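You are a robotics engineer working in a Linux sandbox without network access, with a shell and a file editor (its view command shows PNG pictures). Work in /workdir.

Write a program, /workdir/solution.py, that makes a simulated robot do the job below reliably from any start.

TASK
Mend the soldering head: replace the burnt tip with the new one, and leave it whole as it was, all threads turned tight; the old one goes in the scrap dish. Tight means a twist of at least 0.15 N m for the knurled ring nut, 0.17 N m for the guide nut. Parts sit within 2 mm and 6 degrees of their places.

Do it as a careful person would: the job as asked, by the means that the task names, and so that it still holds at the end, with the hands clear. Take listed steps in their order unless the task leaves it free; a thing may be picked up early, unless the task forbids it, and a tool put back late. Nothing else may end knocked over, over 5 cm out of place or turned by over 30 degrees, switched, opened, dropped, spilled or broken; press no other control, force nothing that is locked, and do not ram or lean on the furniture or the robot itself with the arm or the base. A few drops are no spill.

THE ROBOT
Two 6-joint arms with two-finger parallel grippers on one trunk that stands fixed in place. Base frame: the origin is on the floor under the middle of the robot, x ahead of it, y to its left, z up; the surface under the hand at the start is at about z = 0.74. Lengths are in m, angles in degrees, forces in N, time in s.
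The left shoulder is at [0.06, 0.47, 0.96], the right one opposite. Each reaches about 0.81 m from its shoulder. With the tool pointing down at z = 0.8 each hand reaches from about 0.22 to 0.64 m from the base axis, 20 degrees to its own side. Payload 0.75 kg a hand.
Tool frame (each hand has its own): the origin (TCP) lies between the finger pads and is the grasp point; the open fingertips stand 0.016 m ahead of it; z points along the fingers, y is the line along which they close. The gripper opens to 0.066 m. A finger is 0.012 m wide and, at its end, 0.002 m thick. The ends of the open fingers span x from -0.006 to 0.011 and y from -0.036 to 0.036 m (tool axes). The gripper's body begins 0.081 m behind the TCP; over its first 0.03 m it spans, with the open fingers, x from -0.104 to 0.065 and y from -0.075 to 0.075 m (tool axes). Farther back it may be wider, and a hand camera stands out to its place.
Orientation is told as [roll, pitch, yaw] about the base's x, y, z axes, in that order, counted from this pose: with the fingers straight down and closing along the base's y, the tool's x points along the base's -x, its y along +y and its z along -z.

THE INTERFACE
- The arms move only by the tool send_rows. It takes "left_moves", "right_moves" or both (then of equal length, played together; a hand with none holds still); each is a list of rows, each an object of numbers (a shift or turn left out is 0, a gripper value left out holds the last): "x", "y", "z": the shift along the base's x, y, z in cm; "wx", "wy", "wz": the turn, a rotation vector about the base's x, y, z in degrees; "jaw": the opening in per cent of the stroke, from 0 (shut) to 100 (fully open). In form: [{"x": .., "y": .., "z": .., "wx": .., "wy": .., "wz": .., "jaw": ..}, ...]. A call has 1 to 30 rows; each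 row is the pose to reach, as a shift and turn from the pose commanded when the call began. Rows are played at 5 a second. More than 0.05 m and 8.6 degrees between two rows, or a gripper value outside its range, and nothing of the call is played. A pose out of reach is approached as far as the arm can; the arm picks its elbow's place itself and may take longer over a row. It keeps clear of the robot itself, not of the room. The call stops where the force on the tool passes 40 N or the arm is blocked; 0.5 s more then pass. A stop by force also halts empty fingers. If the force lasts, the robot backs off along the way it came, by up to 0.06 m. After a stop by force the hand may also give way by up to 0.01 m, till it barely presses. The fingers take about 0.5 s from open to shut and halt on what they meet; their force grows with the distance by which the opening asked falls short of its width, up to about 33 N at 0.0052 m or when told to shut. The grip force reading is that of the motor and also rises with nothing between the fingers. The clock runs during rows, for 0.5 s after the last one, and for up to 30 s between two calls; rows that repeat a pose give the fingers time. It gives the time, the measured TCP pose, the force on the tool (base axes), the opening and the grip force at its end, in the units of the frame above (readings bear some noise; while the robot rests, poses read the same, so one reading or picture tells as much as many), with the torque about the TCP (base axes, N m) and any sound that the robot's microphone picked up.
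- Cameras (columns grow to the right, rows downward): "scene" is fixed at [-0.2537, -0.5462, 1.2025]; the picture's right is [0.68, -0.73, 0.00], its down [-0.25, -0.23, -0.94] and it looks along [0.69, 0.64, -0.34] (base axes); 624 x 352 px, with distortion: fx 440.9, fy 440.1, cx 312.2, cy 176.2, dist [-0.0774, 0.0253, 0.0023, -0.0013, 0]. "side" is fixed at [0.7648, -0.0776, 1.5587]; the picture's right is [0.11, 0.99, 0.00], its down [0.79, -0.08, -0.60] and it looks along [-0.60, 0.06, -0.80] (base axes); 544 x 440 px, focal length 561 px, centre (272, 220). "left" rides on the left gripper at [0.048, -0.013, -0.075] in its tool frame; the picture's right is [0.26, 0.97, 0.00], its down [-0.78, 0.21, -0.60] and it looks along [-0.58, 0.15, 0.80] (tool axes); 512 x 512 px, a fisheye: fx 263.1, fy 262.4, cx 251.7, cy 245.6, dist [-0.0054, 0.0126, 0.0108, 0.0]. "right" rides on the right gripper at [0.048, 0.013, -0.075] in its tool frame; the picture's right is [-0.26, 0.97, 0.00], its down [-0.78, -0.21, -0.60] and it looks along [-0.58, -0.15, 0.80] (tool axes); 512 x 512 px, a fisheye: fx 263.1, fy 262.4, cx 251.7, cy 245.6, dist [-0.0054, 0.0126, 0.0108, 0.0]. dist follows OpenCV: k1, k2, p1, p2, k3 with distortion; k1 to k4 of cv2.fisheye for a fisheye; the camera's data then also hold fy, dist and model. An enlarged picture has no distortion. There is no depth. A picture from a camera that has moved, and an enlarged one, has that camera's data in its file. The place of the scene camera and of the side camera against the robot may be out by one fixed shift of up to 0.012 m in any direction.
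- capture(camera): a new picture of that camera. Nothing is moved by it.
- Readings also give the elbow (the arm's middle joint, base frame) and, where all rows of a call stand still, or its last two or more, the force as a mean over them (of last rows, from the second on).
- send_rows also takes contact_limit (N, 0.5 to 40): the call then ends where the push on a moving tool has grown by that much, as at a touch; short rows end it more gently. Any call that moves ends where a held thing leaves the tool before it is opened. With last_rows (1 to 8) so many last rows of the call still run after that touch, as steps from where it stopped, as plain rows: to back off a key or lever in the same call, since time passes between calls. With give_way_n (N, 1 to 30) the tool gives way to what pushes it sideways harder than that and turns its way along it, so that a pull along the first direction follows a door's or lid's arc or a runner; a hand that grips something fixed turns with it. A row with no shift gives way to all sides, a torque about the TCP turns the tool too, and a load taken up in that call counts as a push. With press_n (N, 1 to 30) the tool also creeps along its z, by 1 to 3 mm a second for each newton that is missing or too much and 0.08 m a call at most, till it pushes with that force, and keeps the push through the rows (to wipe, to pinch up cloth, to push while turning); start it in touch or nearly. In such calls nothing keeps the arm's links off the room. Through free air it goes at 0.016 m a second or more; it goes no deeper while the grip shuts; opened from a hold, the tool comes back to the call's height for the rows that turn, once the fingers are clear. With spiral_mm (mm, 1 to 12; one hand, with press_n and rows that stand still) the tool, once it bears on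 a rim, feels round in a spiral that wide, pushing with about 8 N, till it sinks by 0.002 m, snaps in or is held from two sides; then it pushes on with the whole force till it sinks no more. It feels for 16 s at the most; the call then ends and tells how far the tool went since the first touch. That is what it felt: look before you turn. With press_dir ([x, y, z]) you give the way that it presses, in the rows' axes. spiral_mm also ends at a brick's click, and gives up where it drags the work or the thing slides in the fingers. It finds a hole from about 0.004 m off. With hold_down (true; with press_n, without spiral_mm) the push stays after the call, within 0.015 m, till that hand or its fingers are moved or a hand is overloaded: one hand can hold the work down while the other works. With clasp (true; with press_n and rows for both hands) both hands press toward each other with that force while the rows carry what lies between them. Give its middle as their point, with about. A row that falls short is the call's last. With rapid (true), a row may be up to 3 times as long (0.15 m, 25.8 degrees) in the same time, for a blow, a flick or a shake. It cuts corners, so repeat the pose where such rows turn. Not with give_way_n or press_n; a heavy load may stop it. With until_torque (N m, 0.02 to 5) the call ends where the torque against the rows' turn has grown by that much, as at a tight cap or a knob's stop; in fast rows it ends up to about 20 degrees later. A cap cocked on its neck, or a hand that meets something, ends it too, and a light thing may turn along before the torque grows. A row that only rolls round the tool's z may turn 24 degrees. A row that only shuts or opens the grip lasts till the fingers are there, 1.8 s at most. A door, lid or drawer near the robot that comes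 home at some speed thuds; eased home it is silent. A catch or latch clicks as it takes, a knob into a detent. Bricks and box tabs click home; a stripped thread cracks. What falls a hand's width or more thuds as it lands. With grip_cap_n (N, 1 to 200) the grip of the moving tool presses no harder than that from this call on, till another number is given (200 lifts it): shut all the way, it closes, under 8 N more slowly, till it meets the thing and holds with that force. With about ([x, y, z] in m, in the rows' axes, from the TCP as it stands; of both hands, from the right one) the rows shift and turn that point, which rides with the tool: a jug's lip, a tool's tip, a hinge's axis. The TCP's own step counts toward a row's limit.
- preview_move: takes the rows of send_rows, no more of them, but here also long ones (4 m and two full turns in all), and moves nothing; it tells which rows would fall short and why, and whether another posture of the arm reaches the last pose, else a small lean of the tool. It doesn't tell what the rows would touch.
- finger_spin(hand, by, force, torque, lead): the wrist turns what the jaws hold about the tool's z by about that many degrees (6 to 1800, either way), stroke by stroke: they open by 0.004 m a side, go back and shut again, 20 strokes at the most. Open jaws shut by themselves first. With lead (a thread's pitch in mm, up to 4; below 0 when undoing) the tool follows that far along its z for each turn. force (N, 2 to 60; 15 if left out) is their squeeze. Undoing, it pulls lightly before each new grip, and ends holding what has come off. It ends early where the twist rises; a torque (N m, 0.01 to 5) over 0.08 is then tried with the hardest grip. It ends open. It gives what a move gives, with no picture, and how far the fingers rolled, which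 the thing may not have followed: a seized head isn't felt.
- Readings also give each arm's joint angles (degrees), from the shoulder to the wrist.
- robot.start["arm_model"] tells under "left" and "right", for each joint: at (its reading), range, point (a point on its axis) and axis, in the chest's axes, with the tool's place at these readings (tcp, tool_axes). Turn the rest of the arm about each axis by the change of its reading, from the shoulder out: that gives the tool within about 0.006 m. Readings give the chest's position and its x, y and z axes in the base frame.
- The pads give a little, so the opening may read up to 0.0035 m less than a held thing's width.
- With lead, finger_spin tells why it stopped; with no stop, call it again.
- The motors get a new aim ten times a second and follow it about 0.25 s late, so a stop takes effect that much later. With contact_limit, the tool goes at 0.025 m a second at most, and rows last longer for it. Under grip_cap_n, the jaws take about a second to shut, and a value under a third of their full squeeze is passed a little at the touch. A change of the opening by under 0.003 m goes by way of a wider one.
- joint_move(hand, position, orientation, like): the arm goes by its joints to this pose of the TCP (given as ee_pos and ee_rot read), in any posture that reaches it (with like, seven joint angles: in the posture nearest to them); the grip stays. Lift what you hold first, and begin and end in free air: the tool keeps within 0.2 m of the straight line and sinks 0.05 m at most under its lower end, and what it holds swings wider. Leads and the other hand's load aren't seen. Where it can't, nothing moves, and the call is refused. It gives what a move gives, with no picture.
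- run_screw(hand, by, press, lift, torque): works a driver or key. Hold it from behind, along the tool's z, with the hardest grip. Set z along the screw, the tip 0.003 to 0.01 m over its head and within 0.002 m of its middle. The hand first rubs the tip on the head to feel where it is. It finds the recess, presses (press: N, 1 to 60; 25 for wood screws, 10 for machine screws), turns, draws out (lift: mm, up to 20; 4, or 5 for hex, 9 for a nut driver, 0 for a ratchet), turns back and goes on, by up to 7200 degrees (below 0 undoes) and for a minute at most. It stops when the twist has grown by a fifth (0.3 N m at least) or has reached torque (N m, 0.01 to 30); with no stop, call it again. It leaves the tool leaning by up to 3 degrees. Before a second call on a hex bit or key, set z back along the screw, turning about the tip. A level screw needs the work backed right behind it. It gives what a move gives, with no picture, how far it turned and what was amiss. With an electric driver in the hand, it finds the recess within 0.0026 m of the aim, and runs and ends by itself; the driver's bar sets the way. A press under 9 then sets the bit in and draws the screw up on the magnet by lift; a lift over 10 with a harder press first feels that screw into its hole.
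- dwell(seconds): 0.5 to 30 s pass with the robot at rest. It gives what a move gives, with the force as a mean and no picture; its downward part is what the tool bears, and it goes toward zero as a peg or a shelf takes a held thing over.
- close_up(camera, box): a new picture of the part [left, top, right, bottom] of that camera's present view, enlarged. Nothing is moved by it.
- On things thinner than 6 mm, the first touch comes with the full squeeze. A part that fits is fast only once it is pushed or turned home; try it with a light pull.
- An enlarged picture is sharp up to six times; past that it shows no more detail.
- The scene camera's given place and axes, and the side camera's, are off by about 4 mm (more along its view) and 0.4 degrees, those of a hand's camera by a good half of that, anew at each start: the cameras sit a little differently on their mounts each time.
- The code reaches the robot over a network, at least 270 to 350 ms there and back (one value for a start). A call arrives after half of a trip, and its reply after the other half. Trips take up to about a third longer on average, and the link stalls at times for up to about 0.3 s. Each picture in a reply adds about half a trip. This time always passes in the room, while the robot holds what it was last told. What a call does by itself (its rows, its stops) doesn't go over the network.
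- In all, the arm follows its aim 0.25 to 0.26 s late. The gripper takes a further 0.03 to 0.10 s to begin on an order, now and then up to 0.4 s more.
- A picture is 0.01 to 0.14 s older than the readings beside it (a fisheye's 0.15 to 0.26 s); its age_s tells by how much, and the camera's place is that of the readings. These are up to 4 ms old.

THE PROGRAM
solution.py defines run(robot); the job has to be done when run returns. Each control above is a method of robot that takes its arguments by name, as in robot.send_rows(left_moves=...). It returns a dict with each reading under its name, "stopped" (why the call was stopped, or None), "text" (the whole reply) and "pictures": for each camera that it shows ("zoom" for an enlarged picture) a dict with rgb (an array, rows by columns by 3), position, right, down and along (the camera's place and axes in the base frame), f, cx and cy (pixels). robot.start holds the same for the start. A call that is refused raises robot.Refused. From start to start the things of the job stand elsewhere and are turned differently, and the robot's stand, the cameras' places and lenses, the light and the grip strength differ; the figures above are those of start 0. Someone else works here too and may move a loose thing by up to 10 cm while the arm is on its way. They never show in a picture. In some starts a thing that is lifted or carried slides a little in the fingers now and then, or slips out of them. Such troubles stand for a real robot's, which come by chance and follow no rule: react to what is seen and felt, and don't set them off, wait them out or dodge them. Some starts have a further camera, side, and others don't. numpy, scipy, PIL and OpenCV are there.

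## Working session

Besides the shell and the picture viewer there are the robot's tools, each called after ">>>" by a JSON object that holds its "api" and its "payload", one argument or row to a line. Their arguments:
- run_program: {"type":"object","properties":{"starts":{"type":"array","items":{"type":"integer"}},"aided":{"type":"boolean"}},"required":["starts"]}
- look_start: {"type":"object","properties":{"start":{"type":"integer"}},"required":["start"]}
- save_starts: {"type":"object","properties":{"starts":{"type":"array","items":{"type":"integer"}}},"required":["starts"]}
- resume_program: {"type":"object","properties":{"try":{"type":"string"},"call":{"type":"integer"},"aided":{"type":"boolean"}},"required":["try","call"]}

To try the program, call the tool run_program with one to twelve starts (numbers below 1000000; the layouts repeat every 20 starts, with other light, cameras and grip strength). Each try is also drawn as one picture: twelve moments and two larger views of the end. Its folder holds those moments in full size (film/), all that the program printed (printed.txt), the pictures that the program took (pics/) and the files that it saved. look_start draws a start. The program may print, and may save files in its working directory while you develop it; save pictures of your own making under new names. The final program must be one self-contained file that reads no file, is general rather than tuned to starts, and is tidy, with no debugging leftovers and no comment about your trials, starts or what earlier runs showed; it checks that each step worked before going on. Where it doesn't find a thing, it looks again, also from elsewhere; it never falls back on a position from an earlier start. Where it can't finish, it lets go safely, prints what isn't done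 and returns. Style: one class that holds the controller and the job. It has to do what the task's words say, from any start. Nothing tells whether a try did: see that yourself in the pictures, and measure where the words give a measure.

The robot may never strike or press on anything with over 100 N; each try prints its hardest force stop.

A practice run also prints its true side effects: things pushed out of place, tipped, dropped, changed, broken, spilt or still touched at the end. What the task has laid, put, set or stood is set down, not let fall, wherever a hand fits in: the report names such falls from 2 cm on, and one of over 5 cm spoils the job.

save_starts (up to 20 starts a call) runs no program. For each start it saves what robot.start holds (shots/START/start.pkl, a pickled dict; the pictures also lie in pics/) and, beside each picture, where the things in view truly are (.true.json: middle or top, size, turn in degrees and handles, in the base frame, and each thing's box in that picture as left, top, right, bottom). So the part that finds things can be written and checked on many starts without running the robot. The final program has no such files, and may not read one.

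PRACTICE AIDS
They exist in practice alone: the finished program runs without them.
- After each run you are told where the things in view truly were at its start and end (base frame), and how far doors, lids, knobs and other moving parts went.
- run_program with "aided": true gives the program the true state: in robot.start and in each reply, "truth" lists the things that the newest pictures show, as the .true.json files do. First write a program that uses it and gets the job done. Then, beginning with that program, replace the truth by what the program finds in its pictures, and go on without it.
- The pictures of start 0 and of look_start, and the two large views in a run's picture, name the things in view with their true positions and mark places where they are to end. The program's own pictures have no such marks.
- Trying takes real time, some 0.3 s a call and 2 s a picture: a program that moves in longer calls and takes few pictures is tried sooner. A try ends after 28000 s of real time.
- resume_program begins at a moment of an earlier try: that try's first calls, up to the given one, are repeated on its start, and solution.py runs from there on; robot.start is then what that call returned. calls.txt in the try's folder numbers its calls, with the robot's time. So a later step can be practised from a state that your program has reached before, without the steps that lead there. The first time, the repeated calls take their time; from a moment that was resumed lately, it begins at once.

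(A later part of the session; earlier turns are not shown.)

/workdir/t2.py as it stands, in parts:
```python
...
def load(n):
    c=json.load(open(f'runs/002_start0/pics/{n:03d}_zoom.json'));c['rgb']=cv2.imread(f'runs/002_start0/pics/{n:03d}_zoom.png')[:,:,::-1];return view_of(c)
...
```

```bash
cd /workdir && cat kitmodel.py devlib.py mont.py solution.py
```

```text
exec(open('/workdir/src/geom.py').read()+open('/workdir/src/vision.py').read())
PAR=dict(bz0=740,bz1=748,bbev=1.0,sz=760,sbev=1.5,sx=55,sy=85,hx=19,hy=24,hz=802,hbev=1.3,rx0=19,rx1=27,ry=30,rz=776,
 cr=8,cz=817,ax=8,az0=778,az1=794,px=8,py0=-80,py1=-46,pz=848,
 padx0=-89,padx1=31,pady0=110,pady1=220,padz=749.5,hox=70,hoy=165,hoh=20,hoz=762,hor=8,ntx=50,nty=-180,nth=20,ntz=760,ntr=7,
 gx=9,gy0=-82,gy1=-38,gz1=858,gy2=-45,gz2=882,gpin=-52,gpr=2.2,wy=-41.5,wr=1.6,wz1=898,wy2=-38,wz2=904,wy3=-24,wz3=906,wy4=-3.3,wz4=896,
 gnr=12,gnz0=864,gnz1=872,gnh=3,gnb=6,
 rnr=12.5,rnz0=825,rnz1=841,rnr2=12,rnh=6,rnz2=835,slr=5.5,slz=870,slh=4.8,tr=4.5,tz1=875,tz2=882,tr2=3.3,tr3=0.7)
def kit(p):
    p=Record(**p)
    S={}
    S['board']=box((-110,110),(-280,240),(p.bz0,p.bz1),p.bbev)
    S['base']=box((-p.sx,p.sx),(-p.sy,p.sy),(748,p.sz),p.sbev)
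    S['body']=box((-p.hx,p.hx),(-p.hy,p.hy),(p.sz-3,p.hz),p.hbev)
    S['rail0']=box((p.rx0,p.rx1),(-p.ry,p.ry),(p.sz,p.rz))
    S['rail1']=box((-p.rx1,-p.rx0),(-p.ry,p.ry),(p.sz,p.rz))
    S['collar']=lathe([(p.cr,p.hz),(p.cr,p.cz)],[(p.cr,p.hz)])
    S['arm']=box((-p.ax,p.ax),(p.py0,-p.hy),(p.az0,p.az1))
    S['post']=box((-p.px,p.px),(p.py0,p.py1),(p.az1-1,p.pz))
    S['pad']=box((p.padx0,p.padx1),(p.pady0,p.pady1),(748,p.padz))
    S['holder']=box((p.hox-p.hoh,p.hox+p.hoh),(p.hoy-p.hoh,p.hoy+p.hoh),(748,p.hoz))
    S['hole']=lathe([],[(p.hor,p.hoz)],(p.hox,p.hoy,0))
    S['nt']=box((p.ntx-p.nth,p.ntx+p.nth),(p.nty-p.nth,p.nty+p.nth),(748,p.ntz))
    S['nthole']=lathe([],[(p.ntr,p.ntz)],(p.ntx,p.nty,0))
    S['gfoot']=box((-p.gx,p.gx),(p.gy0,p.gy1),(p.pz,p.gz1))
    S['gup']=box((-p.gx,p.gx),(p.gy2,p.gy1),(p.gz1-1,p.gz2))
    S['gpin']=lathe([],[(p.gpr,p.gz1)],(0,p.gpin,0))
    W=[(0,p.wy,p.gz2),(0,p.wy,p.wz1),(0,p.wy2,p.wz2),(0,p.wy3,p.wz3),(0,p.wy4,p.wz4)]
    for i in range(4):S[f'w{i}']=rod(W[i],W[i+1],p.wr)
    S['gn']=lathe([(p.gnb,p.gz1),(p.gnb,p.gnz0),(p.gnr,p.gnz0),(p.gnr,p.gnz1)],[(p.gnr,p.gnz0),(p.gnr,p.gnz1),(p.gnh,p.gnz1)],(0,-70,0))
    S['rn']=lathe([(p.rnr,p.rnz0),(p.rnr,p.rnz2),(p.rnr2,p.rnz2),(p.rnr2,p.rnz1)],[(p.rnr,p.rnz0),(p.rnr2,p.rnz1),(p.rnh,p.rnz1)])
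    S['sl']=lathe([(p.slr,836),(p.slr,p.slz)],[(p.slr,p.slz)])
    S['tip']=lathe([(p.tr,840),(p.tr,p.tz1),(p.tr2,p.tz2),(p.tr3,892)])
    S['new']=lathe([(p.tr,750),(p.tr,p.tz1-84),(p.tr2,p.tz2-84),(p.tr3,808)],at=(p.ntx,p.nty,0))
    return S
def draw(view,items,scale=2):
    im=cv2.resize(np.clip(view.rgb,0,255).astype(np.uint8)[:,:,::-1],None,fx=scale,fy=scale,interpolation=cv2.INTER_CUBIC)
    for (place,solids,others),col in zip(items,[(0,255,0),(0,0,255),(255,0,255),(0,255,255),(255,255,0)]*3):
        e=outline(view,place,solids,others,3)
        for u in e.pixels: cv2.circle(im,tuple(int(x) for x in np.rint(((u+0.5)*scale-0.5)*16)),10,col,-1,cv2.LINE_AA,4)
    return im
def coarse(view,place,solids,rng=7,others=()):
    e=outline(view,place,solids,others,8)
    lines,_=lines_of(solids,inverse(place)[:3,3]);tan=unit(lines[e.line,1]-lines[e.line,0])
    st=math.degrees(3/view.focal[0])
    g=np.arange(-rng,rng+1e-6,st)
    W=np.array([(a,b,c) for a in g for b in g for c in (np.arange(-6,6.1,2) if view.model=='fisheye' else [0])])
    M=np.tile(np.eye(4),(len(W),1,1));M[:,:3,:3]=Rotation.from_rotvec(W,degrees=True).as_matrix()
    M=M@place
    s=edge_scores(view,edge_maps(view,2.5),M,e.points,tan)
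    return M[s.argmax()]
import numpy as np, pickle, time
from scipy.spatial.transform import Rotation as Rot
R0=np.diag([-1.,1,-1])
def pose(r,h): return np.array(r[h+'_ee_pos']), Rot.from_euler('xyz',r[h+'_ee_rot'],degrees=True).as_matrix()@R0
def rpy(*a): return Rot.from_euler('xyz',a,degrees=True).as_matrix()@R0
def project(pic,P):
    P=np.atleast_2d(P)-pic['position']
    x,y,z=P@pic['right'],P@pic['down'],P@pic['along']
    f=pic['f'];fy=pic.get('fy',f);m=pic.get('model')
    if m=='fisheye':
        r=np.hypot(x,y);t=np.arctan2(r,z);k=pic['dist']
        s=t*(1+k[0]*t**2+k[1]*t**4+k[2]*t**6+k[3]*t**8)/np.maximum(r,1e-9)
        u,v=x*s,y*s
    else:
        u,v=x/z,y/z
        if m=='radial':
            k=pic['dist'];r2=u*u+v*v;g=1+k[0]*r2+k[1]*r2**2+k[4]*r2**3
            u,v=u*g+2*k[2]*u*v+k[3]*(r2+2*u*u),v*g+k[2]*(r2+2*v*v)+2*k[3]*u*v
    return np.c_[f*u+pic['cx'],fy*v+pic['cy']]
class Dev:
    def __init__(s,robot):
        s.robot=robot;s.r=robot.start;s.shots=[];s.cmd={h:pose(s.r,h) for h in('left','right')}
    def go(s,h,p,R=None,jaw=None,step=0.02,hold=0,**k):
        p0,Rc=s.cmd[h];R=Rc if R is None else R
        d=np.array(p,float)-p0;w=Rot.from_matrix(R@Rc.T).as_rotvec(degrees=True)
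        n=min(30-hold,max(1,int(np.ceil(max(np.linalg.norm(d)/step,np.linalg.norm(w)/6)))))
        rs=[dict(zip(('x','y','z','wx','wy','wz'),map(float,np.r_[d*100,w]*min(1,(i+1)/n)))) for i in range(n+hold)]
        if jaw is not None:
            for q in rs:q['jaw']=jaw
        s.r=r=s.robot.send_rows(**{h+'_moves':rs},**k);s.cmd[h]=(np.array(p,float),R)
        print(h,np.round(p,4),'->',r['t'],r[h+'_ee_pos'],r[h+'_ee_rot'],r[h+'_contact_force'],r[h+'_finger_gap'],r['stopped'])
        return r
    def snap(s,cam,tag=''):
        r=s.robot.capture(camera=cam);p=r['pictures'][cam]
        s.shots.append(dict(cam=cam,pic=p,r={k:v for k,v in s.r.items() if k!='pictures'},tag=tag,truth=r.get('truth')));return p
    def zoom(s,cam,raw,P,half,tag=''):
        u,v=project(raw,P)[0];H,W=raw['rgb'].shape[:2]
        hw=half*W/H
        u=np.clip(u,hw,W-hw);v=np.clip(v,half,H-half)
        r=s.robot.close_up(camera=cam,box=[int(u-hw),int(v-half),int(u+hw),int(v+half)]);p=r['pictures']['zoom']
        s.shots.append(dict(cam=cam,pic=p,r={k:v for k,v in s.r.items() if k!='pictures'},tag=tag,zoom=True,truth=r.get('truth')));return p
    def save(s): pickle.dump(s.shots,open('shots.pkl','wb'))
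import sys,cv2,numpy as np
def mont(files,out,cols=2,scale=1.0,label=True):
    ims=[cv2.imread(f) if isinstance(f,str) else f for f in files]
    ims=[cv2.resize(i,None,fx=scale,fy=scale,interpolation=cv2.INTER_CUBIC if scale>1 else cv2.INTER_AREA) for i in ims]
    h=max(i.shape[0] for i in ims); w=max(i.shape[1] for i in ims)
    rows=(len(ims)+cols-1)//cols
    M=np.zeros((rows*h,cols*w,3),np.uint8)
    for k,i in enumerate(ims):
        i=i.copy()
        if label and isinstance(files[k],str): cv2.putText(i,files[k].split('/')[-1][:-4],(3,14),0,0.5,(0,255,0),1)
        M[k//cols*h:k//cols*h+i.shape[0],k%cols*w:k%cols*w+i.shape[1]]=i
    cv2.imwrite(out,M)
if __name__=='__main__':
    mont(sys.argv[4:],sys.argv[1],int(sys.argv[2]),float(sys.argv[3]))
import sys; sys.path.insert(0,'/workdir')
from devlib import *
import builtins
def run(robot):
    d=Dev(robot);rng=np.random.default_rng(1);log=[]
    import devlib; devlib.print=lambda *a:None
    T={t['name']:np.array(t['centre']) for t in robot.start['truth'] if 'centre' in t}
    O=T['burnt tip'].copy();O[2]=0
    def go(h,p,R,**k):
        r=d.go(h,p,R,**k);log.append((h,np.array(p),R,{k:v for k,v in r.items() if k.startswith(h)},len(d.shots)))
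    def wander(h,p,R,n):
        go(h,p,R,hold=1);d.snap(h)
        for i in range(n):
            s=rng.choice([0.3,1])
            go(h,p+rng.normal(size=3)*0.008*s,Rot.from_rotvec(rng.normal(size=3)*2*s,degrees=True).as_matrix()@R,step=0.01)
            if i%2:d.snap(h)
    d.go('right',(0.33,-0.28,1.05))
    raw=d.snap('left');p,R=pose(d.r,'left');d.zoom('left',raw,p+R@(0,0,0.005),125,'jaw')
    raw=d.snap('right');p,R=pose(d.r,'right');d.zoom('right',raw,p+R@(0,0,0.005),125,'jaw')
    wander('left',O+(0,0,0.96),rpy(0,0,0),16)
    for yaw in(90,45,-45,-90,-135,-90,0): go('left',O+(0,0,0.96),rpy(0,0,yaw),hold=1);d.snap('left')
    wander('left',O+(0,0.15,0.95),rpy(0,0,0),0)
    wander('left',O+(-0.02,0.17,0.83),rpy(0,0,0),12)
    go('left',O+(0,0.25,1.0),rpy(0,0,0))
    az=np.degrees(np.arctan2(O[1]+0.47,O[0]-0.06))
    wander('right',O+(0,-0.04,0.97),rpy(0,-45,az),16)
    wander('right',O+(0.03,-0.19,0.87),rpy(0,-45,az),6)
    d.save();pickle.dump((log,robot.start['arm_model'],O),open('log.pkl','wb'))
```

View /workdir/start0/pics/000_side.png

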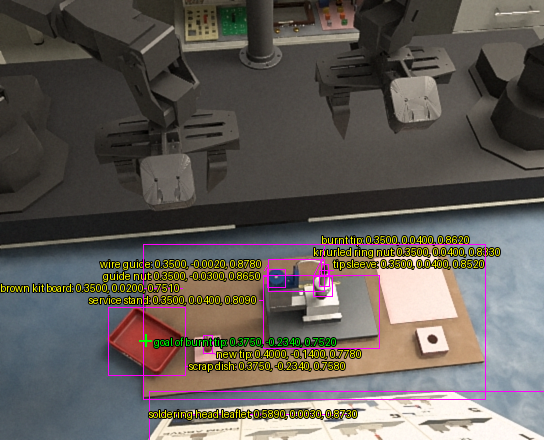

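```bash
cd /workdir && cat bundle.py t3.py t4.py; python -c "
import pickle
p=pickle.load(open('par004.pkl','rb'))
print(type(p)); 
x=p[0] if isinstance(p,tuple) else p
print({k:round(float(v),2) for k,v in x.items()})
"; cat shots/0/pics/*side*.true.json 2>/dev/null | head -150; ls shots/0 shots/0/pics runs/004_start8 v
```

```text
from kitmodel import *
import scipy.sparse as sp
def bundle(groups,model,par,free,blurs,spread=(30,30,30,10,10,10),pivot=(0,0,800),psig=2.0,centre=False,verbose=True,per_view=False):
    """groups: Record(views, place, [names], [others], [extra]); place in camera axes; model(par,g)->dict"""
    par=dict(par);par0=dict(par);nf=len(free);dc=np.zeros(4)
    nud=[about(pivot,s[3:],s[:3]) for s in np.eye(6)*0.01]
    for g in groups: g.prior=getattr(g,'prior',g.place)
    for blur in blurs:
        N=nf+4+6*len(groups);H=np.zeros((N,N));b=np.zeros(N);ag=tot=0;stat={}
        for gi,g,vs in [(gi,g,vs) for gi,g in enumerate(groups) for vs in ([[v] for v in g.views] if per_view else [g.views])]:
            g.view=vs[0]
            M=model(par,g);names=list(M);sol=list(M.values());eye=inverse(g.place)[:3,3]
            L0,own=lines_of(sol,eye);DL=np.zeros((nf,)+L0.shape)
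            for k,n in enumerate(free):
                q=dict(par);q[n]+=0.01
                s1=list(model(q,g).values())
                L1,_=lines_of(s1,eye)
                if L1.shape==L0.shape:DL[k]=L1-L0
            for v in vs:
                e=outline(v,g.place,sol,getattr(g,'others',()),4)
                if hasattr(g,'keep'):
                    m=g.keep(e.points);e=Record(**{k:x[m] for k,x in vars(e).items()})
                if not len(e.points):continue
                off,stg=find_edges(v,e,math.ceil(2.5*blur))
                miss,tr=match(off,stg,blur)
                f=lambda T,P:((project(v,apply(T,P))-e.pixels)*e.normals).sum(1)/0.01
                J=np.zeros((len(miss),nf+4+6))
                for k in range(nf):
                    d=DL[k][e.line,0]*(1-e.share[:,None])+DL[k][e.line,1]*e.share[:,None]
                    if np.abs(d).max()>0:J[:,k]=f(g.place,e.points+d)
                if centre:
                    o=nf+(0 if v.model else 2);J[:,o:o+2]=e.normals
                for k in range(6):J[:,nf+4+k]=f(g.place@nud[k],e.points)
                idx=np.r_[np.arange(nf+4),nf+4+6*gi+np.arange(6)]
                W=J.T*tr
                H[np.ix_(idx,idx)]+=W@J/blur**2;b[idx]+=W@miss/blur**2
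                a=tr*(abs(miss)<1.2*blur);ag+=a.sum();tot+=len(miss)
                for o in set(e.owner):
                    s=stat.setdefault(names[o],[0,0]);s[0]+=a[e.owner==o].sum();s[1]+=(e.owner==o).sum()
        for gi,g in enumerate(groups):
            i=nf+4+6*gi;off=inverse(g.prior)@g.place;sp_=np.array(getattr(g,'spread',spread),float)
            H[i:i+6,i:i+6]+=np.diag(1/sp_**2);b[i:i+6]-=np.r_[apply(off,pivot)-pivot,turn_of(off)]/sp_**2
        for k,n in enumerate(free):H[k,k]+=1/psig**2;b[k]-=(par[n]-par0[n])/psig**2
        H[nf:nf+4,nf:nf+4]+=np.eye(4)*10
        x=np.linalg.solve(H,b)*1.4
        for k,n in enumerate(free):par[n]+=x[k]
        dc+=x[nf:nf+4]
        for gi,g in enumerate(groups):
            s=x[nf+4+6*gi:][:6];g.place=g.place@about(pivot,s[3:],s[:3])
            for v in g.views:v.centre=v.centre+(x[nf:nf+2] if v.model else x[nf+2:nf+4])
    sg=np.sqrt(np.diag(np.linalg.inv(H)))
    if verbose:
        print('agree',round(ag/tot,3),'centre',np.round(dc,2))
        print(', '.join(f'{n}={par[n]:.2f}'+('?' if sg[k]>0.1 else '') for k,n in enumerate(free)))
        print({n:round(float(s[0]/s[1]),2) for n,s in stat.items()})
    return par
from bundle import *
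import pickle
from mont import mont
FP=dict(zt=16,xa=-2,xb=7,yi=0.6,yo=2.2,xc=-8,xd=21,yj=2,yp=13)
def fing(p,gap):
    p=Record(**p);S={}
    for s in(1,-1):
        S[s]=box((p.xc,p.xd),(s*(gap/2+p.yj),s*(gap/2+p.yp)),(-25,p.zt),top=((p.xa,p.xb),(s*(gap/2+p.yi),s*(gap/2+p.yo))),creases=False)
    return S
G0=pickle.load(open('fingG.pkl','rb'));G={}
for g in G0:
    g.views[0].gap=g.gap
    G.setdefault(g.key,Record(views=[],place=g.place,keep=lambda P:P[:,2]>-22,key=g.key)).views+=g.views
G=list(G.values())
m=lambda p,g:fing(p,g.view.gap)
p=bundle(G,m,FP,[k for k in FP if k!='zt'],(16,16,12,12,8,8,6,6,4,4,3,3,2,2,1.5,1,1,1),spread=(.13,.13,.13,.015,.015,.015),pivot=(47.5,0,-75),per_view=True,psig=3) if 0 else FP
p=bundle(G,m,FP,[k for k in FP if k!='zt'],(16,16,12,12,8,8,6,6,4,4,3,3,2,2,1.5,1,1,1),spread=(1.3,1.3,1.3,.1,.1,.1),pivot=(47.5,0,-75),per_view=True,psig=3)
for g in G:print(g.key,np.round(difference(inverse(g.prior),inverse(g.place)),2))
mont([draw(v,[(g.place,list(fing(p,v.gap).values()),())],1) for g in (G[0],G[3],G[4]) for v in g.views],'v/a.png',4,0.8)
from kitmodel import *
exec(open('src/kin.py').read())
import pickle
from devlib import pose as rp
from scipy.optimize import least_squares
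np.set_printoptions(linewidth=200,suppress=True,precision=2)
for run in('006_start0','006_start2','006_start24'):
    log,am,O=pickle.load(open(f'runs/{run}/log.pkl','rb'))
    for H in('left','right'):
        ch=chain_of(am[H],np.array([0,0,960.]));qp=None;D=[]
        for h,p,R,r,n in log:
            if h!=H:continue
            qr=np.array(r[h+'_joint angles'])[ch.moving];pm,Rm=rp(r,h)
            q,_=solve(ch,pose(pm*1000,Rm),qr)
            T,J=forward(ch,q,True)
            tau=np.degrees(J[:3]).T@np.array(r[h+'_contact_force'])/1000+J[3:].T@np.array(r[h+'_wrist_torque'])
            if qp is not None:D.append((q-qp,q,T,J,pose(p*1000,R),tau))
            qp=q
        dq=np.array([d[0] for d in D]);tau=np.array([d[5] for d in D])
        def lag(x):
            out=[]
            for _,q,T,J,C,_ in D:
                C=C@pose(turn=x[3:6]);C[:3,3]+=x[:3];out.append(np.linalg.solve(J,difference(T,C)))
            return np.array(out)
        def res(x):
            w=(abs(dq)>0.3)*np.array([1,1,1,.5,1,.5])
            return np.r_[((lag(x)-np.sign(dq)*x[6:12]-x[12:18])*w).ravel(),x[12:18]*1.0,x[:3]*.01]
        x=least_squares(res,np.zeros(18),loss='soft_l1',f_scale=0.1).x;L=lag(x)
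        print(run,H,'off',x[:6],'d',x[6:12],'bias',x[12:],'rms',[round(float(np.std((L-np.sign(dq)*x[6:12]-x[12:18])[abs(dq[:,j])>.3,j])),2) for j in range(6)])
        A=np.c_[L,np.ones(len(L))];K=np.linalg.lstsq(np.c_[tau,np.ones(len(L))],L,rcond=None)[0]
        print('   lag from tau res',(np.c_[tau,np.ones(len(L))]@K-L).std(0), 'diag',[round(float(np.polyfit(L[:,j],tau[:,j],1)[0]),2) for j in range(6)])
        if run=='006_start0' and H=='left':
            for a,b,c in zip(dq,L,tau):print('     ',a,b,c)
<class 'tuple'>
{'bz0': 740.0, 'bz1': 748.0, 'bbev': 1.6, 'sz': 760.05, 'sbev': 1.35, 'sx': 55.0, 'sy': 85.0, 'hx': 19.0, 'hy': 24.96, 'hz': 804.13, 'hbev': 1.3, 'rx0': 19.38, 'rx1': 26.76, 'ry': 29.73, 'rz': 776.05, 'cr': 8.88, 'cz': 817.0, 'ax': 7.7, 'az0': 778.28, 'az1': 794.4, 'px': 7.8, 'py0': -79.78, 'py1': -46.29, 'pz': 848.26, 'padx0': -90.49, 'padx1': 34.46, 'pady0': 110.41, 'pady1': 220.14, 'padz': 750.8, 'hox': 71.94, 'hoy': 165.14, 'hoh': 20.08, 'hoz': 762.1, 'hor': 7.99, 'ntx': 50.0, 'nty': -180.0, 'nth': 20.05, 'ntz': 762.13, 'ntr': 6.88, 'gx': 8.94, 'gy0': -81.72, 'gy1': -37.94, 'gz1': 858.43, 'gy2': -44.5, 'gz2': 882.39, 'gpin': -51.81, 'gpr': 2.26, 'wy': -41.35, 'wr': 1.6, 'wz1': 900.9, 'wy2': -37.48, 'wz2': 904.94, 'wy3': -24.06, 'wz3': 906.53, 'wy4': -3.21, 'wz4': 896.16, 'gnr': 12.52, 'gnz0': 863.81, 'gnz1': 872.0, 'gnh': 3.29, 'gnb': 6.86, 'rnr': 13.17, 'rnz0': 826.31, 'rnz1': 841.79, 'rnr2': 12.52, 'rnh': 6.54, 'rnz2': 835.0, 'slr': 6.2, 'slz': 870.0, 'slh': 4.8, 'tr': 4.5, 'tz1': 876.22, 'tz2': 882.32, 'tr2': 3.59, 'tr3': 0.99}
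{"time_s": 0.0, "things": [{"name": "new tip", "centre": [0.4, -0.14, 0.778], "size": [0.012, 0.012, 0.06], "yaw": -90.0, "tilt": 0, "foot_top_z": [0.748, 0.808], "box": [203, 335, 212, 353]}, {"name": "tip sleeve", "centre": [0.35, 0.04, 0.852], "size": [0.015, 0.014, 0.036], "yaw": -90.0, "tilt": 0, "foot_top_z": [0.834, 0.87], "box": [319, 270, 329, 286]}, {"name": "wire guide", "centre": [0.35, -0.002, 0.878], "size": [0.079, 0.018, 0.06], "yaw": -90.0, "tilt": 0, "foot_top_z": [0.848, 0.908], "box": [268, 259, 324, 291]}, {"name": "knurled ring nut", "centre": [0.35, 0.04, 0.833], "size": [0.026, 0.025, 0.016], "yaw": -90.0, "tilt": 0, "foot_top_z": [0.825, 0.841], "box": [313, 276, 332, 296]}, {"name": "guide nut", "centre": [0.35, -0.03, 0.865], "size": [0.025, 0.024, 0.014], "yaw": -90.0, "tilt": 0, "foot_top_z": [0.858, 0.872], "box": [267, 269, 285, 287]}, {"name": "burnt tip", "centre": [0.35, 0.04, 0.862], "size": [0.012, 0.012, 0.06], "yaw": -90.0, "tilt": 0, "foot_top_z": [0.832, 0.892], "box": [321, 264, 328, 275]}, {"name": "scrap dish", "top": [0.375, -0.234, 0.752], "size": [0.092, 0.062], "yaw": 52.0}, {"name": "scrap dish", "centre": [0.375, -0.234, 0.758], "size": [0.1, 0.07, 0.02], "yaw": 52.0, "tilt": 0, "foot_top_z": [0.748, 0.768], "box": [108, 307, 185, 375]}, {"name": "service stand", "centre": [0.35, 0.04, 0.809], "size": [0.17, 0.11, 0.122], "yaw": -90.0, "tilt": 0, "foot_top_z": [0.748, 0.87], "box": [263, 275, 379, 348]}, {"name": "brown kit board", "centre": [0.35, 0.02, 0.751], "size": [0.52, 0.22, 0.022], "yaw": -90.0, "tilt": 0, "foot_top_z": [0.74, 0.762], "box": [143, 244, 485, 399]}, {"name": "soldering head leaflet", "centre": [0.589, 0.003, 0.873], "size": [0.42, 0.193, 0.265], "yaw": -92.0, "tilt": 0, "foot_top_z": [0.74, 1.005],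 "box": [149, 391, 544, 440]}]}runs/004_start8:
calls.txt
film
film.png
pics
printed.txt
shots.pkl
solution.py

shots/0:
pics
start.pkl

shots/0/pics:
000_left.json
000_left.png
000_left.true.json
000_right.json
000_right.png
000_right.true.json
000_scene.json
000_scene.png
000_scene.true.json
000_side.json
000_side.png
000_side.true.json

v:
a.png
b.png
c.png
```

```bash
cd /workdir && ls runs/004_start8/pics | grep png | tr '\n' ' '; ls runs/003_start0/pics | grep png | tr '\n' ' '; python mont.py v/a.png 5 0.6 $(ls runs/004_start8/pics/*zoom*.png | head -20)
```

```text
000_left.png 000_right.png 000_scene.png 000_side.png 001_zoom.png 002_zoom.png 003_zoom.png 004_zoom.png 005_zoom.png 006_zoom.png 007_zoom.png 008_zoom.png 009_zoom.png 010_zoom.png 014_left.png 015_zoom.png 016_zoom.png 017_zoom.png 020_left.png 021_zoom.png 022_zoom.png 023_zoom.png 025_left.png 026_zoom.png 027_zoom.png 028_zoom.png 031_left.png 032_zoom.png 033_zoom.png 034_zoom.png 037_left.png 038_zoom.png 039_zoom.png 040_zoom.png 042_left.png 043_zoom.png 045_zoom.png 046_zoom.png 048_left.png 049_zoom.png 050_zoom.png 051_zoom.png 054_left.png 055_zoom.png 056_zoom.png 057_zoom.png 059_left.png 060_zoom.png 063_left.png 064_zoom.png 067_left.png 068_zoom.png 072_right.png 073_zoom.png 074_zoom.png 076_right.png 077_zoom.png 078_zoom.png 081_right.png 082_zoom.png 083_zoom.png 085_right.png 086_zoom.png 087_zoom.png 091_left.png 093_left.png 096_left.png 098_left.png 100_left.png 000_left.png 000_right.png 000_scene.png 000_side.png 077_left.png 
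```

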